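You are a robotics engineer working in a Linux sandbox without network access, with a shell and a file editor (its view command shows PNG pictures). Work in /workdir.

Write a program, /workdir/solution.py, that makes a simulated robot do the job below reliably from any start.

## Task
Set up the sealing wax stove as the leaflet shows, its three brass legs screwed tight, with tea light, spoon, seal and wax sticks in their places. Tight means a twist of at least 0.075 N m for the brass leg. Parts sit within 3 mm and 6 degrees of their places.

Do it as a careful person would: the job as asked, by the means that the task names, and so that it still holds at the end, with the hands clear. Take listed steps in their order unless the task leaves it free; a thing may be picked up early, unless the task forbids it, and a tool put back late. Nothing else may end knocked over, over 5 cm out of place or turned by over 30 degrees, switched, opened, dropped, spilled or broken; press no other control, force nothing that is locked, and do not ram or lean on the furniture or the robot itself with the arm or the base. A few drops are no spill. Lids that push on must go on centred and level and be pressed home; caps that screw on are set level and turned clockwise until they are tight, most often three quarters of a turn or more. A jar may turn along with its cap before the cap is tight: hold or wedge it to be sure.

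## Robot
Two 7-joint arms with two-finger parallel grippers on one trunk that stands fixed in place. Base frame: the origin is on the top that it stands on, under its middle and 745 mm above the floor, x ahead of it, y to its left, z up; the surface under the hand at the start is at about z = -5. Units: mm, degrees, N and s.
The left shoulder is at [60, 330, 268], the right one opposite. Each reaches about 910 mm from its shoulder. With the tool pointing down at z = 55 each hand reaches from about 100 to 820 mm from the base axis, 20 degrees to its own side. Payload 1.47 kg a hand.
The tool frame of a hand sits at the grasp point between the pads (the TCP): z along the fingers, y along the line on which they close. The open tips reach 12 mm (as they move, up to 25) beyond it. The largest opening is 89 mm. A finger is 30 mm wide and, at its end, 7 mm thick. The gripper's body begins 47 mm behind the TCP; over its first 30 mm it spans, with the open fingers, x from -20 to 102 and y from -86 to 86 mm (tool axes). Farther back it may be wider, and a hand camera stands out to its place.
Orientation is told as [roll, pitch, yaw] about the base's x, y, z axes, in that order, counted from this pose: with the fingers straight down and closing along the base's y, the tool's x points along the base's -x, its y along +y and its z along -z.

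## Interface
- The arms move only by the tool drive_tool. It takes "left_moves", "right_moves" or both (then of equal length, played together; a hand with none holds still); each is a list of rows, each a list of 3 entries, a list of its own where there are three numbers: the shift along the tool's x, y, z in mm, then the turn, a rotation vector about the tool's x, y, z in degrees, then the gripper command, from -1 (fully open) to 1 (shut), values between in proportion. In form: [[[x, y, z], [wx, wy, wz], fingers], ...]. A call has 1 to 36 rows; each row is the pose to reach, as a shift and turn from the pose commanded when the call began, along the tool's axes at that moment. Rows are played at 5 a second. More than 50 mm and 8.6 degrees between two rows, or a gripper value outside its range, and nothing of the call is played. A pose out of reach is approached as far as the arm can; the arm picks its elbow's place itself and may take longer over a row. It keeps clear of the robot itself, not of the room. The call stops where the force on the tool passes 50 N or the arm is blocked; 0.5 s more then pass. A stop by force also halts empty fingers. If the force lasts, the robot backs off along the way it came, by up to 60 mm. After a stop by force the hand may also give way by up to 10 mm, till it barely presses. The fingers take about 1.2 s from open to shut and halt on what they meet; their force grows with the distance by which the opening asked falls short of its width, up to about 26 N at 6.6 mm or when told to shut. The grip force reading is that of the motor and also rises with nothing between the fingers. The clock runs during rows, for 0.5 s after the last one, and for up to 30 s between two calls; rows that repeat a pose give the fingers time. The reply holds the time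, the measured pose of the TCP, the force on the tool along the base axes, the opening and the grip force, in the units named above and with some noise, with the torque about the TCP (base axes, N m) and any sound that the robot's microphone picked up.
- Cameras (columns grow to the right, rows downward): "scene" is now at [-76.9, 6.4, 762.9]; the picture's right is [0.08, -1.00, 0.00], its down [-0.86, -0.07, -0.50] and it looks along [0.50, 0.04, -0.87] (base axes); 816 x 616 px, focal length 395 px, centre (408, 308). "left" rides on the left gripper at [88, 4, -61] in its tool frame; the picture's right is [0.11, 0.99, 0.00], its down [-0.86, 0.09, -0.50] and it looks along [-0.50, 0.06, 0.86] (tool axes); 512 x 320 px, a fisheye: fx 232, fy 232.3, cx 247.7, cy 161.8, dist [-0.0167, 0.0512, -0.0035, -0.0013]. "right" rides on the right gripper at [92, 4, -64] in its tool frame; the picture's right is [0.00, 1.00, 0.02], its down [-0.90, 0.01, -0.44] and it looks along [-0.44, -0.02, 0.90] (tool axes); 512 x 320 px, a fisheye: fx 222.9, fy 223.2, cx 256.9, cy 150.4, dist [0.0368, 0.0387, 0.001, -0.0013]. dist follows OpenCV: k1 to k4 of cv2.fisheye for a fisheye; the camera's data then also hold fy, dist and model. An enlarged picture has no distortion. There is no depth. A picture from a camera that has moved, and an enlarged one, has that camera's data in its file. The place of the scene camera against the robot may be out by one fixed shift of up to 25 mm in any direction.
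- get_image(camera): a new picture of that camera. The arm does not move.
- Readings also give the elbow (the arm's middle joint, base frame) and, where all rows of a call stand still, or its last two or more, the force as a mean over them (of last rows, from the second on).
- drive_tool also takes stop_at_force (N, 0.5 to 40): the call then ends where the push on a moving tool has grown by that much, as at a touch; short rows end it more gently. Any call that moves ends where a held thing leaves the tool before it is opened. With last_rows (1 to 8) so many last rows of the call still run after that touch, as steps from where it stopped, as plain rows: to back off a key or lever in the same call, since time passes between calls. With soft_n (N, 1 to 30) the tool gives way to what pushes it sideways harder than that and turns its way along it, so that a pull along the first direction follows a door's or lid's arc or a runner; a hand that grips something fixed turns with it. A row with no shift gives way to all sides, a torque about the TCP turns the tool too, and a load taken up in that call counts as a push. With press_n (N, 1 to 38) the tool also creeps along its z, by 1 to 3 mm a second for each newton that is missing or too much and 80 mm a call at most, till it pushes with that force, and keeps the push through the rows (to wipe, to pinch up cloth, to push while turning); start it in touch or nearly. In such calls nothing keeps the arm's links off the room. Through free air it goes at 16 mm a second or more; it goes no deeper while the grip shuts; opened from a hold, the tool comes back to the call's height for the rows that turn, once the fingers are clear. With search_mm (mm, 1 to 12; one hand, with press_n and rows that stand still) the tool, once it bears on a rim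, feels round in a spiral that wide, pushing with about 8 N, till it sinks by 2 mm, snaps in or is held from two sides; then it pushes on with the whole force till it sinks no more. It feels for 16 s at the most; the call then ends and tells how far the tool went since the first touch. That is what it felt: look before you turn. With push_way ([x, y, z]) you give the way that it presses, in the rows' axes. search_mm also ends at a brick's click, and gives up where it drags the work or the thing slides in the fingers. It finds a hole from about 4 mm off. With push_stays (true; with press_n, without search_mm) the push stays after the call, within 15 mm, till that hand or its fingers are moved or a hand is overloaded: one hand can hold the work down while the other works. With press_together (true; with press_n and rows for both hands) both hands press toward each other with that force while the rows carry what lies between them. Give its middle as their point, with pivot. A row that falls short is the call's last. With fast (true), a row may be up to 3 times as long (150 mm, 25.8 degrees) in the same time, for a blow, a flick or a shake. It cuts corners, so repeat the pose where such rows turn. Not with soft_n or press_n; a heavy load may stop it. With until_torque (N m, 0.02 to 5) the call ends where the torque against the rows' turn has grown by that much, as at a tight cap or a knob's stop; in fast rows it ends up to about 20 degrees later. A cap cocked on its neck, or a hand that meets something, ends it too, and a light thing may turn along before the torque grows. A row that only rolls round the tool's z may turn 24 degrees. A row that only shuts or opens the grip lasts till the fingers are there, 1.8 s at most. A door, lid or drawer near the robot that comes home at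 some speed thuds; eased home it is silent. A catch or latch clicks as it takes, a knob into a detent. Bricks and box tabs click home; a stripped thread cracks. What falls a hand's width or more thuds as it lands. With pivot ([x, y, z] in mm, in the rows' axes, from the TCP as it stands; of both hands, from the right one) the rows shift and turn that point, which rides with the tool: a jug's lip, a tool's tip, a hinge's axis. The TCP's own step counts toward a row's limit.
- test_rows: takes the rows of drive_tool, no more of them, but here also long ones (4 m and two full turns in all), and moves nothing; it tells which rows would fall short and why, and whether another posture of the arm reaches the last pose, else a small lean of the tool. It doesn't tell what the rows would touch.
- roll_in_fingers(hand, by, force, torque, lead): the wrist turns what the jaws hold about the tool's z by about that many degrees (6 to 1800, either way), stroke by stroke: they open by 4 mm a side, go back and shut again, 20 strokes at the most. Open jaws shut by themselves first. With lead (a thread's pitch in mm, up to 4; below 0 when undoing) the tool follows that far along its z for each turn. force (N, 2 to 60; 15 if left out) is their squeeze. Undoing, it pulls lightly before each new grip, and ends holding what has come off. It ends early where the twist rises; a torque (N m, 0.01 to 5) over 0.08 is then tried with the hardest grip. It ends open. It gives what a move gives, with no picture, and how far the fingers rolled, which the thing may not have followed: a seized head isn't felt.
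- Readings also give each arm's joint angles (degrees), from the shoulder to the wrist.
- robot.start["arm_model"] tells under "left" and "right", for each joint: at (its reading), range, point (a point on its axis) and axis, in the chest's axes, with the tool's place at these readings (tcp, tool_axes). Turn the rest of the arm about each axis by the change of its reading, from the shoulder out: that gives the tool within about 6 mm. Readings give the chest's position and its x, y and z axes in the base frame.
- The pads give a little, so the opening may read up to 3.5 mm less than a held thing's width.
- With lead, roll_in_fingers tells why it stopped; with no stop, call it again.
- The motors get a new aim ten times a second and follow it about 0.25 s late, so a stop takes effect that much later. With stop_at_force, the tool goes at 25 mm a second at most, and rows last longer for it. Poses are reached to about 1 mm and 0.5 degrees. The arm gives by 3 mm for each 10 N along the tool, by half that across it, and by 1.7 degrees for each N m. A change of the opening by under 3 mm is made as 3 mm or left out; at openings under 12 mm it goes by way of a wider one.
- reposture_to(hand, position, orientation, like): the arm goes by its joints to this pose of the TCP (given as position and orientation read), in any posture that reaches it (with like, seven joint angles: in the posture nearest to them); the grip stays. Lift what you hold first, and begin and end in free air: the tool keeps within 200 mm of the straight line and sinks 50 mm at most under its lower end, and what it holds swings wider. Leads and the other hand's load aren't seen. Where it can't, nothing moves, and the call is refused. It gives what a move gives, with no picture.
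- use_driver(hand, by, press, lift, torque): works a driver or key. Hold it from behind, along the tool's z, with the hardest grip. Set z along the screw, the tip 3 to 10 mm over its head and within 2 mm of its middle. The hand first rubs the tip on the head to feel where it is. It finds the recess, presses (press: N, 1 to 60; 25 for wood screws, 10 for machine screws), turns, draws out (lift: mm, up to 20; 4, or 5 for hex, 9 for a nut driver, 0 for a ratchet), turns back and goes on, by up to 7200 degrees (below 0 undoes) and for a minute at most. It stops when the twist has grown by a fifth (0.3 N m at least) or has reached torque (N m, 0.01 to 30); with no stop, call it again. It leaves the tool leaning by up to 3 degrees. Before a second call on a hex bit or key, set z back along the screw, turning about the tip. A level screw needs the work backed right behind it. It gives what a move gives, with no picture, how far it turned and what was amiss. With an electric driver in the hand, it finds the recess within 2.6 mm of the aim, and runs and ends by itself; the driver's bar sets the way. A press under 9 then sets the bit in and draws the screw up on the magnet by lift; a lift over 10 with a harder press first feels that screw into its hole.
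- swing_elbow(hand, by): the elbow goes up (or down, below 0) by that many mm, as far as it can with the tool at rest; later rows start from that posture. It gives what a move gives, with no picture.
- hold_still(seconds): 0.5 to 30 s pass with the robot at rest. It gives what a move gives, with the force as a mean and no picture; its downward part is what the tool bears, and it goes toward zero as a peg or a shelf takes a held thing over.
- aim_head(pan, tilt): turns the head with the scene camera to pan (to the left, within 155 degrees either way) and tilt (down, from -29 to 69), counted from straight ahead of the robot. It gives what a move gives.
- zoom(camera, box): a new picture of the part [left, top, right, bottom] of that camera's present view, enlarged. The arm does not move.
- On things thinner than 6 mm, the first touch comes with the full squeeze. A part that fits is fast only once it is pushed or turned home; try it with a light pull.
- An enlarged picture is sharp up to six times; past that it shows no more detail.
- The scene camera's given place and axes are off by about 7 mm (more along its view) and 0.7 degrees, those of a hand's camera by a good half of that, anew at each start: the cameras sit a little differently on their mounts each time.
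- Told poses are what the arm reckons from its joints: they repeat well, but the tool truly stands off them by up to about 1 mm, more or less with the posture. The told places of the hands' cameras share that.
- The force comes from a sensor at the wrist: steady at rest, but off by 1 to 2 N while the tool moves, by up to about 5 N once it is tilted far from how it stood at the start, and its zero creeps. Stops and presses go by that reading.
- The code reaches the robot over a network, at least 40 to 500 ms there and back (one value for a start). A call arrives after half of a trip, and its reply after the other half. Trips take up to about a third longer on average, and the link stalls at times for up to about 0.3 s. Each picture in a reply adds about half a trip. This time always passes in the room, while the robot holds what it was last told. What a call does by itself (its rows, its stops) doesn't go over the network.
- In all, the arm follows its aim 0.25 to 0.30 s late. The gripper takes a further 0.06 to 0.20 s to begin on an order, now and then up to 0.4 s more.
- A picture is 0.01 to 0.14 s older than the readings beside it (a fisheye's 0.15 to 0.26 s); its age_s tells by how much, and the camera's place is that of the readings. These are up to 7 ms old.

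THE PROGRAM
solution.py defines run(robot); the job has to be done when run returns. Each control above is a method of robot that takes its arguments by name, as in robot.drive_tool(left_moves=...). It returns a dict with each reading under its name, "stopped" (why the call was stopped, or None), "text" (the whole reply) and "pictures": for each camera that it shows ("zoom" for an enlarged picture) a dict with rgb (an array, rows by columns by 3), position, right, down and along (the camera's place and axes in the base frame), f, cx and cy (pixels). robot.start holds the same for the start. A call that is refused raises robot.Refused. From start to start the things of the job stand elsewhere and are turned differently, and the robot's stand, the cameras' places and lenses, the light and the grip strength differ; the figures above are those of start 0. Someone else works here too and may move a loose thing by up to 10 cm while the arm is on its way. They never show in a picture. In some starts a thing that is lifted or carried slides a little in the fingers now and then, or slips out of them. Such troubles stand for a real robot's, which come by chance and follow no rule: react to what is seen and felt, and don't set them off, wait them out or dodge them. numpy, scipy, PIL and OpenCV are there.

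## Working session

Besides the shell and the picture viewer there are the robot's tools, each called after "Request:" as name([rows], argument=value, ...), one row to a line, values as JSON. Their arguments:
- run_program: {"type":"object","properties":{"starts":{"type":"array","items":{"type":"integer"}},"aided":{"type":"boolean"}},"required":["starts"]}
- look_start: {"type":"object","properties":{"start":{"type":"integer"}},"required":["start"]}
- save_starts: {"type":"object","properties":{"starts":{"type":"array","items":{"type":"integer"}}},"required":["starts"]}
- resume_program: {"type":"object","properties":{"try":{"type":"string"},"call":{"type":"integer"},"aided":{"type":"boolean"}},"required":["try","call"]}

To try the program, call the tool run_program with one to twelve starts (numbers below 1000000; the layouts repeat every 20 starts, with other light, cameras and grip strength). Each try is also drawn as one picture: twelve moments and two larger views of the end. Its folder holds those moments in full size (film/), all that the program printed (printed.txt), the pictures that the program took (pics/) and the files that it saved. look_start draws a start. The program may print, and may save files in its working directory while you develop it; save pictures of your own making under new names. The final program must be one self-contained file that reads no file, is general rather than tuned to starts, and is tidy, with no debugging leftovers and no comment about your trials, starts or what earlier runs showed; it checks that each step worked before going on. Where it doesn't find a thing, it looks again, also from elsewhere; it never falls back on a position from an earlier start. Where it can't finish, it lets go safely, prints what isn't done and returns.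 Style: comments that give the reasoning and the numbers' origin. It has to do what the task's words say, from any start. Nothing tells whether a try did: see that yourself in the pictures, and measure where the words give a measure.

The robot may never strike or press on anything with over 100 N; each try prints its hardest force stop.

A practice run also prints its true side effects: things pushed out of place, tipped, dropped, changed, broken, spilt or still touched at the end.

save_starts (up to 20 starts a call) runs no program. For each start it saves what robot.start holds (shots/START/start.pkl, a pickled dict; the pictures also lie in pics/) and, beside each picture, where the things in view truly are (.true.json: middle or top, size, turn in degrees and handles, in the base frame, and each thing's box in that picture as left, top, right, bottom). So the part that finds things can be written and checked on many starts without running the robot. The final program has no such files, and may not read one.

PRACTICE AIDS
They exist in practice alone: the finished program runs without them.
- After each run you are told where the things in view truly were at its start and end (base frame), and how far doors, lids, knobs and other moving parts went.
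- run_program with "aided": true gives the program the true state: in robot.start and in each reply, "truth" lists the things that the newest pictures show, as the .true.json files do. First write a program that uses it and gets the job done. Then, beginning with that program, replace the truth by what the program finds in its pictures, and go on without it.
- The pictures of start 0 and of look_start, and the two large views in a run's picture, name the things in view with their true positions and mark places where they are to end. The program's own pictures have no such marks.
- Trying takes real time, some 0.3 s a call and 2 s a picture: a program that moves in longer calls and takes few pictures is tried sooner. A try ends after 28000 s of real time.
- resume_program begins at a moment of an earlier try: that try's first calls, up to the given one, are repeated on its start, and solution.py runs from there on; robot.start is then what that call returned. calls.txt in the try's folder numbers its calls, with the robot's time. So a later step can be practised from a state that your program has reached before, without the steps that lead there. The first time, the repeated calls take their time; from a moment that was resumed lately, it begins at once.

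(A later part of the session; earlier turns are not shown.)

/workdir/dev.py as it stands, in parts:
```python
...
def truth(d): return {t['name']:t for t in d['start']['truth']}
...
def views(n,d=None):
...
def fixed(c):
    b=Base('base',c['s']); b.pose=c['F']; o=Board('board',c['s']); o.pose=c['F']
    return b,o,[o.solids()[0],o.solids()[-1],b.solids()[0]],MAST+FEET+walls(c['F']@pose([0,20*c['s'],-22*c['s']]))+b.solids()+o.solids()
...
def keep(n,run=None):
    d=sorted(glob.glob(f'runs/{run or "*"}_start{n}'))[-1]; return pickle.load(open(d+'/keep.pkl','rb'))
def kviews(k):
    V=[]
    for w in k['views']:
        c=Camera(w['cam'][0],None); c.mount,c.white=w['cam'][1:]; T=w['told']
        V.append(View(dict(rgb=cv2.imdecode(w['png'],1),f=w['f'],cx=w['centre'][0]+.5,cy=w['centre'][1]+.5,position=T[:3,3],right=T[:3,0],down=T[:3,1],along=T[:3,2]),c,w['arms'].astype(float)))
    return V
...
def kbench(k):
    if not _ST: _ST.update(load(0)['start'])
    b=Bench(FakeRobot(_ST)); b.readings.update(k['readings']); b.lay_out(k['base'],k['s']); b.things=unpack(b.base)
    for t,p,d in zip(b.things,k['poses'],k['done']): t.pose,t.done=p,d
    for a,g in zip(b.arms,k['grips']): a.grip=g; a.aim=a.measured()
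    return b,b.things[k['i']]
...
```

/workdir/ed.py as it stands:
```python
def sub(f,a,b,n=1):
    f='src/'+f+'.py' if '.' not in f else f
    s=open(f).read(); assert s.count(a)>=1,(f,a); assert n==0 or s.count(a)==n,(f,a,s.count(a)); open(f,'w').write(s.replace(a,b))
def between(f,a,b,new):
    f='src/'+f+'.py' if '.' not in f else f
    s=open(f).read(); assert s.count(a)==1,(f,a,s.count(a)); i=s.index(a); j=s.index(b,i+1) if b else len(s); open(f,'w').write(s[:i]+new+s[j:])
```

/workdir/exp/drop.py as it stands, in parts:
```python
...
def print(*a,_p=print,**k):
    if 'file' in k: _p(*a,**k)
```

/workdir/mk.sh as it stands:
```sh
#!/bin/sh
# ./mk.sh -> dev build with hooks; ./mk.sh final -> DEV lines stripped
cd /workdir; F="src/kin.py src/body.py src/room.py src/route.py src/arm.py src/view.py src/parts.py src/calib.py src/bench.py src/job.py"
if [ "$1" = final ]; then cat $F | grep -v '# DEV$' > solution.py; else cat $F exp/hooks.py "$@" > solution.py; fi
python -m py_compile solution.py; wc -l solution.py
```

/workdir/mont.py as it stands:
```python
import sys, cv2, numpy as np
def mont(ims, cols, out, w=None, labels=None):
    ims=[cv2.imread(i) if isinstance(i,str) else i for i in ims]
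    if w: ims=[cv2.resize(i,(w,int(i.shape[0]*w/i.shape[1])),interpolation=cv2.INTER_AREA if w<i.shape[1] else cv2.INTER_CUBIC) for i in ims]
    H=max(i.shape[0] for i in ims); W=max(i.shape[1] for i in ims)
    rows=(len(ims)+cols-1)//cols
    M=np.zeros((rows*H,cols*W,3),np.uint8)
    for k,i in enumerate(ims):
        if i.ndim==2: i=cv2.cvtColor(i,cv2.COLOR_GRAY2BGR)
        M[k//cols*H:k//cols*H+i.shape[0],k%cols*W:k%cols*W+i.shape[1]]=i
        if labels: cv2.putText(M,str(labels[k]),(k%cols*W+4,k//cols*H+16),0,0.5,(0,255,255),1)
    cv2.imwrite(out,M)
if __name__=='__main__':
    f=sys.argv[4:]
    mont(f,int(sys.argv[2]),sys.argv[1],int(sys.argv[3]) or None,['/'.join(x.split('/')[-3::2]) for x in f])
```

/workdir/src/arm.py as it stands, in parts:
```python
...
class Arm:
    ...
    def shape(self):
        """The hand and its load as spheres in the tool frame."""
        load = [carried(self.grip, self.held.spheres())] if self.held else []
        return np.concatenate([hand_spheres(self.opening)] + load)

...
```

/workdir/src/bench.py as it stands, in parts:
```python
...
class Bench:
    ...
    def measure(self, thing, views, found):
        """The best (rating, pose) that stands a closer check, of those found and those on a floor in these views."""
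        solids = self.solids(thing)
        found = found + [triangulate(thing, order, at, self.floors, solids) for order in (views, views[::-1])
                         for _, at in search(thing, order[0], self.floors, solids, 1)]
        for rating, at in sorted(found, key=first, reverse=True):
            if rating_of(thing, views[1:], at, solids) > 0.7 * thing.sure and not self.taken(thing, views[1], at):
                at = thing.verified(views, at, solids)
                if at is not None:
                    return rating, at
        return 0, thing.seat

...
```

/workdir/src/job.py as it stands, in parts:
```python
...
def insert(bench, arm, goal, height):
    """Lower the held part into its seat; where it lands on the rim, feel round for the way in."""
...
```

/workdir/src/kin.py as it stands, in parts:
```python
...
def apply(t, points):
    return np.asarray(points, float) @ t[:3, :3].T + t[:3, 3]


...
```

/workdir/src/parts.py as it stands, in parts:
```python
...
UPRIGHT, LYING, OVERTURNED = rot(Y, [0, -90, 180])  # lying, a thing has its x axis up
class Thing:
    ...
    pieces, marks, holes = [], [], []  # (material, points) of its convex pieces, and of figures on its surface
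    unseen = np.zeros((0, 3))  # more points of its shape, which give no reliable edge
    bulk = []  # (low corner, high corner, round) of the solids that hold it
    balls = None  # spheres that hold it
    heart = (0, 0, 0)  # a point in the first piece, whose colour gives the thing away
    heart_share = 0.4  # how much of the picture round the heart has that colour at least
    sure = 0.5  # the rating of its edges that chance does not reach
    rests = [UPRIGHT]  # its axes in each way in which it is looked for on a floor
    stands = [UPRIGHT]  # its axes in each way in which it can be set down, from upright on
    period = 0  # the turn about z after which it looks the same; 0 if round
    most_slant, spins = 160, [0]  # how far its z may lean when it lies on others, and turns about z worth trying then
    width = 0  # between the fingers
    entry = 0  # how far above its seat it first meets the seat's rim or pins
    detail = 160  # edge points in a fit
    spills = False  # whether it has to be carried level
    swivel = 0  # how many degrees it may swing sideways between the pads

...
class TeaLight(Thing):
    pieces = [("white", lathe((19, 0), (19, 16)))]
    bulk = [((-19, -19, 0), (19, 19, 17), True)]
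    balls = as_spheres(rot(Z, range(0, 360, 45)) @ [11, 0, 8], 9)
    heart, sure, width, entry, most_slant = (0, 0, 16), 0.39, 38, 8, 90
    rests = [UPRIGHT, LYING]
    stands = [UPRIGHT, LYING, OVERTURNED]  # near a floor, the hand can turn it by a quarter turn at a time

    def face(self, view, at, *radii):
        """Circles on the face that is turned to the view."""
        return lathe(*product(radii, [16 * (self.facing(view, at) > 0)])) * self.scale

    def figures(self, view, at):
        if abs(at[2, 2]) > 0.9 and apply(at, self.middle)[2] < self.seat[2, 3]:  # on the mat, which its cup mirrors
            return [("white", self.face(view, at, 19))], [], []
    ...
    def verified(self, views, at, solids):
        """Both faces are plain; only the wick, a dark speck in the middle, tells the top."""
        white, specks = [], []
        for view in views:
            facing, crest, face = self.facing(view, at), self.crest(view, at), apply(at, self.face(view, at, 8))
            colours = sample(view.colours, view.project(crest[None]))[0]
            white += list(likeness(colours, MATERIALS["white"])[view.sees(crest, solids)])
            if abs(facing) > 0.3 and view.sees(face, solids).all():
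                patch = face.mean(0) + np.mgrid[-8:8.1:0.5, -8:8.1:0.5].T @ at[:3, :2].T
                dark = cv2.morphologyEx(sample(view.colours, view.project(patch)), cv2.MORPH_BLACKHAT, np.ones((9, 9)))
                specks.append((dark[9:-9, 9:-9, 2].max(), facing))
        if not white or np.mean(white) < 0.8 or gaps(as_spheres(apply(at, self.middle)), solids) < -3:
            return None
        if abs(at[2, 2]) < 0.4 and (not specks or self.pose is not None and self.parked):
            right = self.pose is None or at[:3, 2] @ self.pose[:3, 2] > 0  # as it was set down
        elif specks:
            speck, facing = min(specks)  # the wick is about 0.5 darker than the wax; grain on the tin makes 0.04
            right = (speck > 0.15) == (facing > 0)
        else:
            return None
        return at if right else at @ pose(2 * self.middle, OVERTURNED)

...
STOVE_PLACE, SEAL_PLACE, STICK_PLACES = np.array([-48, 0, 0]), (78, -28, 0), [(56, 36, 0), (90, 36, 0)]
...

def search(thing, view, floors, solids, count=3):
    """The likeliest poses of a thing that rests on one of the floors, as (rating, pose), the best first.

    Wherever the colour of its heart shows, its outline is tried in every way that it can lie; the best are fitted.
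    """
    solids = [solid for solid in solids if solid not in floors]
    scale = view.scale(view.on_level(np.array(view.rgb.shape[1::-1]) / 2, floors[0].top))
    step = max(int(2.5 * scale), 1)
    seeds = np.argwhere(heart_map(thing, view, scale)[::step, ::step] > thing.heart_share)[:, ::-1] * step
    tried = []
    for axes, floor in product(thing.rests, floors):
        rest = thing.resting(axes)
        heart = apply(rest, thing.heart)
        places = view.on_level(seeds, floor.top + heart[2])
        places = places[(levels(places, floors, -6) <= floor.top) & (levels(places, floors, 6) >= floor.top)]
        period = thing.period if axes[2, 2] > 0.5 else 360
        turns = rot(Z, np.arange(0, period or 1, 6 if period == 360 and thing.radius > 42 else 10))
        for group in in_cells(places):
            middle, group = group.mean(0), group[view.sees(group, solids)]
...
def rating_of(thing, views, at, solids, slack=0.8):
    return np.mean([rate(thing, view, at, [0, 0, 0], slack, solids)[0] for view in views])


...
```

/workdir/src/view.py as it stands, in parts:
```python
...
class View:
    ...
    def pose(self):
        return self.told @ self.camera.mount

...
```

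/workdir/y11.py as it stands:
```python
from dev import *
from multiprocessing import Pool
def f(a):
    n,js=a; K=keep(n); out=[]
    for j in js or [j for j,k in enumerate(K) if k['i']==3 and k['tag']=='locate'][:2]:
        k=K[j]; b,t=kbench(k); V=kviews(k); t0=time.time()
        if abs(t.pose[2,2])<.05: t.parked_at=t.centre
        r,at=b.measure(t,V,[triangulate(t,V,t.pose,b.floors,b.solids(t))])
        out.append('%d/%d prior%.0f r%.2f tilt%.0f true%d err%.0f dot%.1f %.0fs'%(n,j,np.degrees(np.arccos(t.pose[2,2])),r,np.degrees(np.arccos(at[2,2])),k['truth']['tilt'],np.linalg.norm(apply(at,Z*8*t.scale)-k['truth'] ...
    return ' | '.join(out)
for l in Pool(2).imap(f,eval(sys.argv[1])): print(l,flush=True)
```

```bash
cd /workdir && S=$(ls -d runs/019_start* runs/020_start* runs/027_start* | sed 's/.*start//' | tr '\n' ','); python y11.py "[(n,()) for n in ($S)]" 2>&1 | sed 's/prior//g' | cut -c1-130 | grep -v '^$'; cat > y12.py <<'EOF'
from dev import *
from multiprocessing import Pool
def f(n):
    d,c,V=views(n); b,o,floors,solids=fixed(c); t=TeaLight('tea',c['s']); t.seat=c['F']@pose((STOVE_PLACE-8*Z)*c['s']); good=[];bad=[];t0=time.time()
    for v in V:
        T=[u for u in v.truth if 'tea' in u['name']] or [truth(d)['tea light']]
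        if v.rgb.shape[0]<400: continue
        for r,at in search(t,v,floors,solids,1):
            (good if np.linalg.norm(apply(at,t.middle)-T[0]['centre'])<22 else bad).append('%.2f%s%s'%(r,'L' if abs(at[2,2])<.5 else 'u',v.cam[0]))
    return '%d %.0fs/%d good %s bad %s'%(n,time.time()-t0,len(V),[g for g in sorted(good)[::-1] if 'L' in g][:2]+[g for g in sorted(good) if 'us' in g][:2],sorted(bad)[::-1][:4])
for l in Pool(2).imap(f,range(20)): print(l,flush=True)
EOF
timeout 500 python y12.py
```

```text
121/42 0 r0.79 tilt0 true0 err1 dot1.0 2s
123/42 0 r0.82 tilt1 true0 err2 dot1.0 2s
124/38 0 r0.65 tilt1 true0 err0 dot1.0 2s
126/39 0 r0.70 tilt1 true0 err1 dot1.0 2s
127/37 0 r0.83 tilt0 true0 err1 dot1.0 2s
128/43 0 r0.75 tilt0 true0 err1 dot1.0 2s
130/39 0 r0.79 tilt1 true0 err1 dot1.0 2s
133/36 0 r0.80 tilt1 true0 err1 dot1.0 2s
multiprocessing.pool.RemoteTraceback: 
"""
Traceback (most recent call last):
  File "/workdir/y11.py", line 4, in f
    n,js=a; K=keep(n); out=[]
              ~~~~^^^
  File "/workdir/dev.py", line 42, in keep
    d=sorted(glob.glob(f'runs/{run or "*"}_start{n}'))[-1]; return pickle.load(open(d+'/keep.pkl','rb'))
                                                                               ~~~~^^^^^^^^^^^^^^^^^^^^
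FileNotFoundError: [Errno 2] No such file or directory: 'runs/019_start135/keep.pkl'
"""
The above exception was the direct cause of the following exception:
Traceback (most recent call last):
  File "/workdir/y11.py", line 11, in <module>
    for l in Pool(2).imap(f,eval(sys.argv[1])): print(l,flush=True)
             ~~~~~~~~~~~~^^^^^^^^^^^^^^^^^^^^^
FileNotFoundError: [Errno 2] No such file or directory: 'runs/019_start135/keep.pkl'
0 73s/34 good ['0.49Ls', '0.47Ll', '0.70us', '0.72us'] bad ['0.55ul', '0.55Ll', '0.54Lr', '0.53Lr']
1 42s/34 good ['0.57Ls', '0.48Ll', '0.78us', '0.79us'] bad ['0.54Lr', '0.54Lr', '0.54Lr', '0.53Lr']
2 35s/34 good ['0.47Lr', '0.40Lr', '0.80us', '0.80us'] bad ['0.53Lr', '0.53Lr', '0.52Ll', '0.51Lr']
3 47s/34 good ['0.54Ls', '0.51Ll', '0.81us', '0.82us'] bad ['0.53Lr', '0.53Lr', '0.53Ll', '0.48Lr']
4 70s/34 good ['0.47Lr'] bad ['0.61Lr', '0.60Lr', '0.56Ll', '0.55Ll']
5 59s/34 good ['0.52Lr', '0.52Ll', '0.81us', '0.82us'] bad ['0.58Lr', '0.58Lr', '0.54Ll', '0.53Ll']
6 106s/34 good ['0.50Ll', '0.45Lr', '0.81us', '0.82us'] bad ['0.60Ls', '0.58Lr', '0.55Lr', '0.55Ll']
7 56s/34 good ['0.57Ls', '0.42Lr', '0.80us', '0.81us'] bad ['0.60Lr', '0.53Lr', '0.52Ll', '0.51Lr']
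8 48s/33 good ['0.42Ll', '0.42Ll', '0.66us', '0.74us'] bad ['0.60Ls', '0.57Lr', '0.55Lr', '0.53Ls']
9 104s/32 good ['0.55Ll', '0.40Ls', '0.81us', '0.82us'] bad ['0.59Ls', '0.56Lr', '0.56Lr', '0.55Ll']
10 92s/34 good ['0.58Ls', '0.43Ll', '0.81us', '0.82us'] bad ['0.57Lr', '0.57Lr', '0.54Ll', '0.54Ll']
11 99s/34 good ['0.43Ll', '0.42Ll', '0.74us', '0.81us'] bad ['0.59Ls', '0.53Lr', '0.53Ll', '0.52Lr']
12 95s/34 good ['0.38Ll', '0.35Ll', '0.65us', '0.67us'] bad ['0.57Lr', '0.55Ll', '0.54Lr', '0.53Lr']
```

```bash
cd /workdir && cat > /tmp/e.py <<'EOF'
import sys; sys.path.insert(0,'/workdir')
from ed import *
sub('parts','''    rests = [UPRIGHT, LYING]
    stands = [UPRIGHT, LYING, OVERTURNED]  # near''','''    vague_rests = [LYING]
    stands = [UPRIGHT, LYING, OVERTURNED]  # near''')
sub('parts','''    stands = [UPRIGHT]  # its axes''','''    vague_rests = []  # more of them, in which it takes two views to tell it from other things
    stands = [UPRIGHT]  # its axes''')
sub('parts','def search(thing, view, floors, solids, count=3):','def search(thing, view, floors, solids, count, more_rests=()):')
sub('parts','for axes, floor in product(thing.rests, floors):','for axes, floor in product([*thing.rests, *more_rests], floors):')
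sub('bench','search(thing, order[0], self.floors, solids, 1)]','search(thing, order[0], self.floors, solids, 1, thing.vague_rests)]')
sub('parts','''        if abs(at[2, 2]) < 0.4 and (not specks or self.pose is not None and self.parked):
''','''        on_side = abs(at[2, 2]) < 0.4
        if on_side and rating_of(self, views, at, solids) < 0.48:  # the base's edges can rate almost as high
            return None
        if on_side and (not specks or self.pose is not None and self.parked):
''')
EOF
python /tmp/e.py; cat > y13.py <<'EOF'
from dev import *
from multiprocessing import Pool
def f(n):
    K=keep(n); out=[]
    for j,k in enumerate(K):
        if k['tag'] in('locate','seated') and (k['i']!=3 or k['tag']=='locate'):
            b,_=kbench(k); t=b.things[3]; V=kviews(k)[:2]; true=t.pose if k['i']!=3 else pose(np.array(k['truth']['centre'])-8*Z)
            r,at=b.measure(t,V,[]); e=np.linalg.norm(apply(at-true,t.middle)) if true is not None else 99
            if r>.3 and (e>5 or at[2,2]<.99): out.append('%d r%.2f tilt%.0f err%.0f'%(j,r,np.degrees(np.arccos(at[2,2])),e))
            elif k['i']==3: out.append('ok%.2f'%r)
    return '%d %s'%(n,out)
for l in Pool(2).imap(f,eval(sys.argv[1])): print(l,flush=True)
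EOF
timeout 570 python y13.py "[220,222,225,228,229,231,232,235,237,238,121,123,124,126,127,130,133,136]"
```

```text
220 ['ok0.80']
222 ['31 r0.33 tilt115 err239', 'ok0.79', '66 r0.37 tilt127 err110']
225 ['ok0.81']
228 ['ok0.70']
229 ['ok0.81', 'ok0.76', 'ok0.81']
231 ['ok0.82']
232 ['ok0.74']
235 ['ok0.79']
237 ['ok0.80']
238 ['ok0.71']
121 ['ok0.79']
123 ['ok0.82']
124 ['ok0.65']
126 ['ok0.70']
127 ['ok0.83']
130 ['ok0.79']
133 ['ok0.80']
```

```bash
cd /workdir
./mk.sh && timeout 570 python sim.py kept "[(319,29),(301,36),(306,45),(314,42)]"; cat src/kin.py | head -60
```

```text
2260 solution.py
(319, 29) 16s tilt88 !nh brass leg legL15 !replan !replan !replan>14@347lie legL59>29@74 legL0>0@115
(301, 36) 15s tilt92 legR26>28@77lie legL59>29@71 legL0>0@111
(306, 45) 16s tilt179 ligL60>30@83lie ligR29>60@120 ligL0>0@114
(314, 42) 21s tilt157 seaL0>0@109 spoR8>7@123 rinL0>0@93 !nh tea light !nh tea light ligR42>28@145lie ligL28>61@126 ligR0>0@121
from contextlib import suppress
from functools import lru_cache
from itertools import chain as chain_of, product

import numpy as np
import cv2
from scipy.spatial.transform import Rotation

X, Y, Z = np.eye(3)


class Trouble(Exception):
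    """A step did not work out; the program clears its hands, looks again and has another go."""


class Refusal(Trouble):
    """The robot refused a call, and nothing moved."""


class Slip(Trouble):
    """A held part has left its place in the fingers."""


def unit(v):
    v = np.asarray(v, float)
    return v / np.linalg.norm(v, axis=-1, keepdims=True)


def rot(axis, degrees):
    """Rotation matrices about one axis, for one angle or an array of them."""
    x, y, z = unit(axis)
    k = np.array([[0, -z, y], [z, 0, -x], [-y, x, 0]])
    a = np.radians(np.asarray(degrees, float))[..., None, None]
    return np.eye(3) + np.sin(a) * k + (1 - np.cos(a)) * (k @ k)


def rotvec(matrix):
    return Rotation.from_matrix(matrix).as_rotvec(degrees=True)


def from_rotvec(vector):
    return Rotation.from_rotvec(vector, degrees=True).as_matrix()


def pose(position=(0, 0, 0), axes=np.eye(3)):
    t = np.eye(4)
    t[:3, :3], t[:3, 3] = axes, position
    return t


def apply(t, points):
    return np.asarray(points, float) @ t[:3, :3].T + t[:3, 3]


def shifted(t, by):
    return pose(t[:3, 3] + by, t[:3, :3])


def wrap(degrees, period=360):
    return degrees - period * np.round(degrees / period)
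```

```bash
cd /workdir && ./mk.sh && grep -c "DROP" solution.py; pgrep -fa python | head -3
```

```text
2260 solution.py
0
```

Request:
run_program(starts=[401,403,406,408,409,411,412,413,414,415,416,419], aided=true)

```text
start 401: the program ran to its end; ended at 1691 s after 843 calls; force stops 0; side effects: none; picture: runs/028_start401/film.png
truly, at the start (base frame, mm): red wax stick middle [249.0, -211.0, 39.0], turned 6.0 degrees; blue wax stick middle [247.0, -252.0, 39.0], turned 87.0 degrees; tea light middle [297.0, 175.0, 9.0], turned 55.0 degrees; wooden stove ring middle [466.0, 296.0, 6.0], turned -58.0 degrees; melting spoon middle [367.0, -174.0, 14.0], turned 116.0 degrees; seal stamp middle [207.0, 6.0, 38.0], turned 130.0 degrees; brass leg middle [253.0, 344.0, 2.0], turned 88.0 degrees; brass leg middle [231.0, 110.0, 8.0], turned -150.0 degrees; brass leg middle [170.0, 241.0, -3.0], turned 179.0 degrees; leaflet middle [609.0, -5.0, 123.0], turned -94.0 degrees; green project board middle [335.0, 10.0, 2.0], turned -93.0 degrees; marble stove base middle [317.0, 11.0, 41.0], turned -93.0 degrees
truly, at the end (base frame, mm): red wax stick middle [347.0, -43.0, 45.0], turned -3.0 degrees; blue wax stick middle [346.0, -75.0, 45.0], turned -3.0 degrees; tea light middle [320.0, 55.0, 23.0], turned 67.0 degrees; wooden stove ring middle [320.0, 55.0, 68.0], turned 147.0 degrees; melting spoon middle [318.0, 18.0, 73.0], turned -93.0 degrees; seal stamp middle [288.0, -60.0, 52.0], turned 63.0 degrees; brass leg middle [291.0, 41.0, 47.0], turned -17.0 degrees; brass leg middle [347.0, 37.0, 47.0], turned 91.0 degrees; brass leg middle [321.0, 88.0, 47.0], turned 49.0 degrees
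Setback: the spoon is no longer where it was.
The stove is set up.

start 403: the program ran to its end; ended at 1509 s after 778 calls; force stops 0; side effects: none; picture: runs/028_start403/film.png
truly, at the start (base frame, mm): red wax stick middle [261.0, -280.0, 42.0], turned -5.0 degrees; blue wax stick middle [256.0, -239.0, 42.0], turned -78.0 degrees; tea light middle [390.0, -3.0, 12.0], turned -141.0 degrees; wooden stove ring middle [325.0, 293.0, 9.0], turned 168.0 degrees; melting spoon middle [404.0, -189.0, 17.0], turned 160.0 degrees; seal stamp middle [178.0, -9.0, 41.0], turned -75.0 degrees; brass leg middle [228.0, 280.0, 12.0], turned 48.0 degrees; brass leg middle [92.0, 93.0, 0.0], turned 167.0 degrees; brass leg middle [182.0, 88.0, 12.0], turned -88.0 degrees; marble stove base middle [288.0, -6.0, 45.0], turned -84.0 degrees; green project board middle [307.0, -4.0, 6.0], turned -84.0 degrees; leaflet middle [571.0, 49.0, 126.0], turned -85.0 degrees
truly, at the end (base frame, mm): red wax stick middle [327.0, -54.0, 49.0], turned 7.0 degrees; blue wax stick middle [331.0, -86.0, 49.0], turned -174.0 degrees; tea light middle [284.0, 40.0, 26.0], turned -163.0 degrees; wooden stove ring middle [284.0, 40.0, 72.0], turned 156.0 degrees; melting spoon middle [288.0, 2.0, 77.0], turned -85.0 degrees; seal stamp middle [270.0, -81.0, 55.0], turned 84.0 degrees; brass leg middle [280.0, 72.0, 51.0], turned 57.0 degrees; brass leg middle [313.0, 26.0, 51.0], turned 113.0 degrees; brass leg middle [257.0, 20.0, 51.0], turned 131.0 degrees; leaflet middle [571.0, 49.0, 126.0], turned -85.0 degrees
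The stove is set up.

start 406: the program ran to its end; ended at 1528 s after 764 calls; force stops 0; side effects: none; picture: runs/028_start406/film.png
truly, at the start (base frame, mm): red wax stick middle [266.0, -327.0, 42.0], turned -2.0 degrees; blue wax stick middle [275.0, -351.0, 42.0], turned 98.0 degrees; tea light middle [441.0, -79.0, 10.0], turned 53.0 degrees; wooden stove ring middle [396.0, 205.0, 7.0], turned -109.0 degrees; melting spoon middle [383.0, -265.0, 15.0], turned 26.0 degrees; seal stamp middle [221.0, -288.0, 41.0], turned -76.0 degrees; brass leg middle [234.0, 159.0, 10.0], turned 139.0 degrees; brass leg middle [226.0, -153.0, 10.0], turned 127.0 degrees; brass leg middle [163.0, -17.0, -2.0], turned -91.0 degrees; leaflet middle [618.0, -49.0, 123.0], turned -84.0 degrees; marble stove base middle [330.0, -77.0, 44.0], turned -84.0 degrees; green project board middle [350.0, -75.0, 3.0], turned -84.0 degrees
truly, at the end (base frame, mm): red wax stick middle [371.0, -127.0, 49.0], turned -83.0 degrees; blue wax stick middle [374.0, -160.0, 49.0], turned 6.0 degrees; tea light middle [324.0, -28.0, 25.0], turned -133.0 degrees; wooden stove ring middle [324.0, -28.0, 73.0], turned -84.0 degrees; melting spoon middle [328.0, -67.0, 78.0], turned -84.0 degrees; seal stamp middle [310.0, -155.0, 56.0], turned -94.0 degrees; brass leg middle [320.0, 6.0, 51.0], turned -171.0 degrees; brass leg middle [355.0, -42.0, 51.0], turned -104.0 degrees; brass leg middle [296.0, -48.0, 51.0], turned -31.0 degrees; marble stove base middle [329.0, -75.0, 44.0], turned -84.0 degrees; green project board middle [350.0, -75.0, 3.0], turned -84.0 degrees; leaflet middle [618.0, -49.0, 123.0], turned -84.0 degrees
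The stove is set up.

start 408: the program ran to its end; ended at 2089 s after 984 calls; force stops 0; side effects: none; picture: runs/028_start408/film.png
truly, at the start (base frame, mm): red wax stick middle [189.0, -228.0, 42.0], turned -3.0 degrees; blue wax stick middle [201.0, -293.0, 42.0], turned 91.0 degrees; tea light middle [426.0, 57.0, 11.0], turned -3.0 degrees; wooden stove ring middle [313.0, 339.0, 4.0], turned 92.0 degrees; melting spoon middle [387.0, -196.0, 11.0], turned -106.0 degrees; seal stamp middle [83.0, -27.0, 4.0], turned 90.0 degrees; brass leg middle [158.0, 240.0, 11.0], turned -179.0 degrees; brass leg middle [196.0, 13.0, 11.0], turned 160.0 degrees; brass leg middle [155.0, -124.0, 11.0], turned -98.0 degrees; leaflet middle [566.0, -18.0, 125.0], turned -90.0 degrees; marble stove base middle [271.0, 0.0, 44.0], turned -91.0 degrees; green project board middle [290.0, 0.0, 5.0], turned -91.0 degrees
truly, at the end (base frame, mm): red wax stick middle [304.0, -53.0, 48.0], turned 0.0 degrees; blue wax stick middle [303.0, -85.0, 48.0], turned 0.0 degrees; tea light middle [270.0, 46.0, 26.0], turned 102.0 degrees; wooden stove ring middle [270.0, 46.0, 72.0], turned -91.0 degrees; melting spoon middle [270.0, 9.0, 76.0], turned -90.0 degrees; seal stamp middle [244.0, -73.0, 55.0], turned 132.0 degrees; brass leg middle [271.0, 79.0, 50.0], turned 120.0 degrees; brass leg middle [299.0, 29.0, 50.0], turned 54.0 degrees; brass leg middle [242.0, 30.0, 50.0], turned -46.0 degrees; leaflet middle [566.0, -18.0, 125.0], turned -90.0 degrees
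Setback: the right arm does not keep to its way.
Setback: the blue wax stick slipped.
The stove is set up.

start 409: the program ran to its end; ended at 1563 s after 751 calls; force stops 0; side effects: none; picture: runs/028_start409/film.png
truly, at the start (base frame, mm): red wax stick middle [287.0, -287.0, 49.0], turned 95.0 degrees; blue wax stick middle [292.0, -330.0, 49.0], turned 95.0 degrees; tea light middle [376.0, 118.0, 18.0], turned -13.0 degrees; wooden stove ring middle [371.0, 270.0, 15.0], turned -116.0 degrees; melting spoon middle [388.0, -257.0, 22.0], turned 66.0 degrees; seal stamp middle [157.0, -246.0, 10.0], turned -85.0 degrees; brass leg middle [188.0, 179.0, 17.0], turned -23.0 degrees; brass leg middle [224.0, 6.0, 17.0], turned 74.0 degrees; brass leg middle [158.0, 69.0, 5.0], turned 74.0 degrees; marble stove base middle [324.0, -43.0, 52.0], turned -85.0 degrees; leaflet middle [616.0, -11.0, 131.0], turned -83.0 degrees; green project board middle [343.0, -42.0, 11.0], turned -85.0 degrees
truly, at the end (base frame, mm): red wax stick middle [365.0, -94.0, 56.0], turned 96.0 degrees; blue wax stick middle [367.0, -128.0, 56.0], turned 5.0 degrees; tea light middle [320.0, 3.0, 32.0], turned -22.0 degrees; wooden stove ring middle [320.0, 5.0, 81.0], turned 155.0 degrees; melting spoon middle [324.0, -34.0, 85.0], turned -85.0 degrees; seal stamp middle [304.0, -122.0, 63.0], turned 173.0 degrees; brass leg middle [351.0, -10.0, 58.0], turned -169.0 degrees; brass leg middle [316.0, 38.0, 58.0], turned -23.0 degrees; brass leg middle [291.0, -16.0, 58.0], turned -38.0 degrees; marble stove base middle [324.0, -43.0, 52.0], turned -85.0 degrees; green project board middle [343.0, -42.0, 11.0], turned -85.0 degrees; leaflet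 middle [616.0, -11.0, 131.0], turned -83.0 degrees
The stove is set up.

start 411: the program ran to its end; ended at 1781 s after 801 calls; force stops 0; side effects: none; picture: runs/028_start411/film.png
truly, at the start (base frame, mm): red wax stick middle [309.0, -300.0, 48.0], turned 96.0 degrees; blue wax stick middle [326.0, -254.0, 48.0], turned 100.0 degrees; tea light middle [454.0, 103.0, 17.0], turned 65.0 degrees; wooden stove ring middle [393.0, 275.0, 14.0], turned 120.0 degrees; melting spoon middle [477.0, -148.0, 16.0], turned -94.0 degrees; seal stamp middle [264.0, -102.0, 47.0], turned 17.0 degrees; brass leg middle [301.0, 204.0, 17.0], turned -152.0 degrees; brass leg middle [218.0, 92.0, 17.0], turned 99.0 degrees; brass leg middle [173.0, 75.0, 5.0], turned -50.0 degrees; marble stove base middle [340.0, -20.0, 51.0], turned -84.0 degrees; green project board middle [359.0, -18.0, 11.0], turned -84.0 degrees; leaflet middle [627.0, 9.0, 131.0], turned -84.0 degrees
truly, at the end (base frame, mm): red wax stick middle [380.0, -70.0, 55.0], turned 97.0 degrees; blue wax stick middle [383.0, -102.0, 55.0], turned -175.0 degrees; tea light middle [335.0, 26.0, 32.0], turned -142.0 degrees; wooden stove ring middle [336.0, 27.0, 79.0], turned -84.0 degrees; melting spoon middle [339.0, -11.0, 83.0], turned -85.0 degrees; seal stamp middle [320.0, -96.0, 62.0], turned 90.0 degrees; brass leg middle [332.0, 60.0, 57.0], turned -66.0 degrees; brass leg middle [366.0, 13.0, 57.0], turned 76.0 degrees; brass leg middle [308.0, 7.0, 57.0], turned -120.0 degrees; marble stove base middle [340.0, -19.0, 51.0], turned -84.0 degrees; green project board middle [359.0, -18.0, 11.0], turned -84.0 degrees
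Setback: the red wax stick is no longer where it was.
The stove is set up.

start 412: the program ran to its end; ended at 1764 s after 890 calls; force stops 0; side effects: none; picture: runs/028_start412/film.png
truly, at the start (base frame, mm): red wax stick middle [200.0, -226.0, 45.0], turned 89.0 degrees; blue wax stick middle [201.0, -184.0, 45.0], turned 89.0 degrees; tea light middle [424.0, 164.0, 13.0], turned 39.0 degrees; wooden stove ring middle [363.0, 303.0, 11.0], turned 127.0 degrees; melting spoon middle [387.0, 27.0, 13.0], turned -123.0 degrees; seal stamp middle [138.0, 196.0, 44.0], turned -40.0 degrees; brass leg middle [214.0, 344.0, 13.0], turned -106.0 degrees; brass leg middle [57.0, 41.0, 1.0], turned 163.0 degrees; brass leg middle [153.0, -130.0, 13.0], turned 122.0 degrees; leaflet middle [554.0, 45.0, 127.0], turned -92.0 degrees; marble stove base middle [264.0, 51.0, 47.0], turned -91.0 degrees; green project board middle [283.0, 50.0, 7.0], turned -91.0 degrees
truly, at the end (base frame, mm): red wax stick middle [298.0, -4.0, 51.0], turned 89.0 degrees; blue wax stick middle [296.0, -38.0, 51.0], turned 89.0 degrees; tea light middle [265.0, 96.0, 28.0], turned 140.0 degrees; wooden stove ring middle [265.0, 97.0, 76.0], turned -91.0 degrees; melting spoon middle [264.0, 59.0, 80.0], turned -92.0 degrees; seal stamp middle [235.0, -24.0, 58.0], turned 100.0 degrees; brass leg middle [235.0, 81.0, 53.0], turned -50.0 degrees; brass leg middle [293.0, 79.0, 53.0], turned 144.0 degrees; brass leg middle [265.0, 131.0, 53.0], turned -59.0 degrees; leaflet middle [554.0, 45.0, 127.0], turned -92.0 degrees; marble stove base middle [263.0, 51.0, 47.0], turned -91.0 degrees
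The stove is set up.

start 413: the program ran to its end; ended at 1449 s after 778 calls; force stops 0; side effects: none; picture: runs/028_start413/film.png
truly, at the start (base frame, mm): red wax stick middle [238.0, -300.0, 43.0], turned 79.0 degrees; blue wax stick middle [216.0, -331.0, 43.0], turned 179.0 degrees; tea light middle [385.0, 23.0, 11.0], turned 99.0 degrees; wooden stove ring middle [300.0, 278.0, 7.0], turned 72.0 degrees; melting spoon middle [301.0, -222.0, 16.0], turned 13.0 degrees; seal stamp middle [165.0, -239.0, 42.0], turned 36.0 degrees; brass leg middle [237.0, 297.0, -1.0], turned -149.0 degrees; brass leg middle [218.0, -69.0, 11.0], turned 150.0 degrees; brass leg middle [250.0, 75.0, 11.0], turned -125.0 degrees; leaflet middle [585.0, -54.0, 124.0], turned -90.0 degrees; marble stove base middle [296.0, -57.0, 46.0], turned -90.0 degrees; green project board middle [316.0, -56.0, 4.0], turned -90.0 degrees
truly, at the end (base frame, mm): red wax stick middle [332.0, -112.0, 50.0], turned 90.0 degrees; blue wax stick middle [332.0, -146.0, 50.0], turned 90.0 degrees; tea light middle [296.0, -9.0, 26.0], turned 52.0 degrees; wooden stove ring middle [296.0, -9.0, 75.0], turned 30.0 degrees; melting spoon middle [296.0, -47.0, 80.0], turned -90.0 degrees; seal stamp middle [269.0, -134.0, 57.0], turned 23.0 degrees; brass leg middle [326.0, -26.0, 52.0], turned 142.0 degrees; brass leg middle [266.0, -26.0, 52.0], turned 10.0 degrees; brass leg middle [296.0, 26.0, 52.0], turned -59.0 degrees; leaflet middle [585.0, -54.0, 124.0], turned -90.0 degrees; marble stove base middle [296.0, -56.0, 46.0], turned -90.0 degrees; green project board middle [316.0, -56.0, 4.0], turned -90.0 degrees
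The stove is set up.

start 414: the program ran to its end; ended at 1483 s after 766 calls; force stops 0; side effects: none; picture: runs/028_start414/film.png
truly, at the start (base frame, mm): red wax stick middle [230.0, -290.0, 49.0], turned 93.0 degrees; blue wax stick middle [207.0, -255.0, 49.0], turned 175.0 degrees; tea light middle [360.0, 127.0, 18.0], turned 151.0 degrees; wooden stove ring middle [394.0, 225.0, 16.0], turned 31.0 degrees; melting spoon middle [420.0, -3.0, 18.0], turned 69.0 degrees; seal stamp middle [193.0, 34.0, 49.0], turned 144.0 degrees; brass leg middle [236.0, 230.0, 18.0], turned -139.0 degrees; brass leg middle [238.0, 154.0, 18.0], turned 131.0 degrees; brass leg middle [149.0, 189.0, 18.0], turned -58.0 degrees; marble stove base middle [282.0, -10.0, 52.0], turned -89.0 degrees; leaflet middle [572.0, -4.0, 132.0], turned -89.0 degrees; green project board middle [302.0, -10.0, 12.0], turned -89.0 degrees
truly, at the end (base frame, mm): red wax stick middle [319.0, -63.0, 56.0], turned 92.0 degrees; blue wax stick middle [319.0, -96.0, 56.0], turned 91.0 degrees; tea light middle [282.0, 37.0, 33.0], turned -60.0 degrees; wooden stove ring middle [281.0, 37.0, 81.0], turned 151.0 degrees; melting spoon middle [282.0, -1.0, 85.0], turned -89.0 degrees; seal stamp middle [257.0, -86.0, 63.0], turned -170.0 degrees; brass leg middle [252.0, 19.0, 58.0], turned 79.0 degrees; brass leg middle [280.0, 71.0, 58.0], turned -46.0 degrees; brass leg middle [311.0, 21.0, 58.0], turned 54.0 degrees; leaflet middle [572.0, -4.0, 132.0], turned -89.0 degrees
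The stove is set up.

start 415: the program ran to its end; ended at 1396 s after 599 calls; force stops 0; side effects: none; picture: runs/028_start415/film.png
truly, at the start (base frame, mm): red wax stick middle [256.0, -249.0, 41.0], turned -2.0 degrees; blue wax stick middle [257.0, -207.0, 41.0], turned 82.0 degrees; tea light middle [405.0, 68.0, 10.0], turned -43.0 degrees; wooden stove ring middle [351.0, 324.0, 7.0], turned -76.0 degrees; melting spoon middle [430.0, -50.0, 9.0], turned -106.0 degrees; seal stamp middle [268.0, 166.0, 40.0], turned 57.0 degrees; brass leg middle [217.0, 335.0, 10.0], turned -26.0 degrees; brass leg middle [155.0, 246.0, -2.0], turned 23.0 degrees; brass leg middle [238.0, 38.0, 10.0], turned 89.0 degrees; leaflet middle [612.0, 12.0, 124.0], turned -90.0 degrees; marble stove base middle [315.0, 26.0, 43.0], turned -90.0 degrees; green project board middle [335.0, 26.0, 3.0], turned -90.0 degrees
truly, at the end (base frame, mm): red wax stick middle [256.0, -249.0, 41.0], turned -2.0 degrees; blue wax stick middle [257.0, -207.0, 41.0], turned 82.0 degrees; tea light middle [405.0, 68.0, 10.0], turned -43.0 degrees; wooden stove ring middle [351.0, 324.0, 7.0], turned -76.0 degrees; melting spoon middle [431.0, -50.0, 9.0], turned -107.0 degrees; seal stamp middle [268.0, 166.0, 40.0], turned 57.0 degrees; brass leg middle [287.0, 55.0, 50.0], turned 151.0 degrees; brass leg middle [78.0, 258.0, -2.0], turned 106.0 degrees; brass leg middle [345.0, 55.0, 50.0], turned 11.0 degrees; marble stove base middle [316.0, 26.0, 43.0], turned -90.0 degrees
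Setback: the brass leg is no longer where it was.
Setback: the left hand's way down is blocked.
Setback: the left arm does not keep to its way.
Setback: the left hand's way down is blocked.
Setback: the left hand's way down is blocked.
Setback: the left hand's way down is blocked.
Setback: the left hand's way down is blocked.
Setback: the left hand's way down is blocked.
Setback: the left arm does not keep to its way.
Setback: no clear way for the left arm.
Giving up: the brass leg cannot be seated.
Not in place: brass leg, tea light, stove ring, spoon, seal, red wax stick, blue wax stick.

start 416: the program ran to its end; ended at 1715 s after 983 calls; force stops 0; side effects: none; picture: runs/028_start416/film.png
truly, at the start (base frame, mm): red wax stick middle [225.0, -414.0, 49.0], turned -4.0 degrees; blue wax stick middle [207.0, -374.0, 49.0], turned 168.0 degrees; tea light middle [392.0, 65.0, 18.0], turned -29.0 degrees; wooden stove ring middle [479.0, 106.0, 15.0], turned -21.0 degrees; melting spoon middle [311.0, -368.0, 17.0], turned -172.0 degrees; seal stamp middle [193.0, -441.0, 48.0], turned 73.0 degrees; brass leg middle [239.0, 93.0, 18.0], turned -31.0 degrees; brass leg middle [160.0, -110.0, 11.0], turned 179.0 degrees; brass leg middle [141.0, -269.0, 11.0], turned 178.0 degrees; leaflet middle [600.0, -173.0, 131.0], turned -96.0 degrees; marble stove base middle [312.0, -142.0, 52.0], turned -96.0 degrees; green project board middle [332.0, -145.0, 11.0], turned -96.0 degrees
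truly, at the end (base frame, mm): red wax stick middle [341.0, -200.0, 56.0], turned -7.0 degrees; blue wax stick middle [337.0, -234.0, 56.0], turned 173.0 degrees; tea light middle [318.0, -95.0, 33.0], turned -35.0 degrees; wooden stove ring middle [318.0, -95.0, 81.0], turned 143.0 degrees; melting spoon middle [314.0, -134.0, 85.0], turned -97.0 degrees; seal stamp middle [278.0, -215.0, 63.0], turned 80.0 degrees; brass leg middle [345.0, -116.0, 58.0], turned -82.0 degrees; brass leg middle [321.0, -62.0, 58.0], turned -131.0 degrees; brass leg middle [286.0, -109.0, 58.0], turned -18.0 degrees; leaflet middle [600.0, -173.0, 131.0], turned -96.0 degrees; marble stove base middle [313.0, -142.0, 52.0], turned -96.0 degrees; green project board middle [332.0, -145.0, 11.0], turned -96.0 degrees
Setback: the brass leg slipped.
Setback: the red wax stick is stuck.
Setback: the red wax stick slipped.
The stove is set up.

start 419: the program ran to its end; ended at 1694 s after 956 calls; force stops 0; side effects: none; picture: runs/028_start419/film.png
truly, at the start (base frame, mm): red wax stick middle [207.0, -303.0, 42.0], turned -89.0 degrees; blue wax stick middle [209.0, -262.0, 42.0], turned 88.0 degrees; tea light middle [386.0, 56.0, 12.0], turned 152.0 degrees; wooden stove ring middle [297.0, 225.0, 10.0], turned 131.0 degrees; melting spoon middle [358.0, -148.0, 17.0], turned -94.0 degrees; seal stamp middle [174.0, -14.0, 41.0], turned 126.0 degrees; brass leg middle [202.0, 298.0, 1.0], turned 103.0 degrees; brass leg middle [193.0, 103.0, 12.0], turned 51.0 degrees; brass leg middle [192.0, 190.0, 12.0], turned 3.0 degrees; marble stove base middle [273.0, -40.0, 44.0], turned -92.0 degrees; green project board middle [292.0, -40.0,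 6.0], turned -92.0 degrees; leaflet middle [564.0, 24.0, 126.0], turned -93.0 degrees
truly, at the end (base frame, mm): red wax stick middle [305.0, -92.0, 48.0], turned 177.0 degrees; blue wax stick middle [303.0, -123.0, 48.0], turned 87.0 degrees; tea light middle [275.0, 6.0, 26.0], turned -149.0 degrees; wooden stove ring middle [275.0, 6.0, 72.0], turned 28.0 degrees; melting spoon middle [273.0, -31.0, 76.0], turned -93.0 degrees; seal stamp middle [244.0, -110.0, 55.0], turned 63.0 degrees; brass leg middle [246.0, -9.0, 50.0], turned 165.0 degrees; brass leg middle [276.0, 38.0, 50.0], turned 135.0 degrees; brass leg middle [302.0, -12.0, 50.0], turned -153.0 degrees; leaflet middle [564.0, 24.0, 126.0], turned -93.0 degrees; marble stove base middle [273.0, -39.0, 44.0], turned -92.0 degrees; green project board middle [292.0, -40.0, 6.0], turned -92.0 degrees
Setback: the fingers missed the red wax stick.
Setback: the red wax stick is no longer where it was.
Setback: the red wax stick slipped.
The stove is set up.
```

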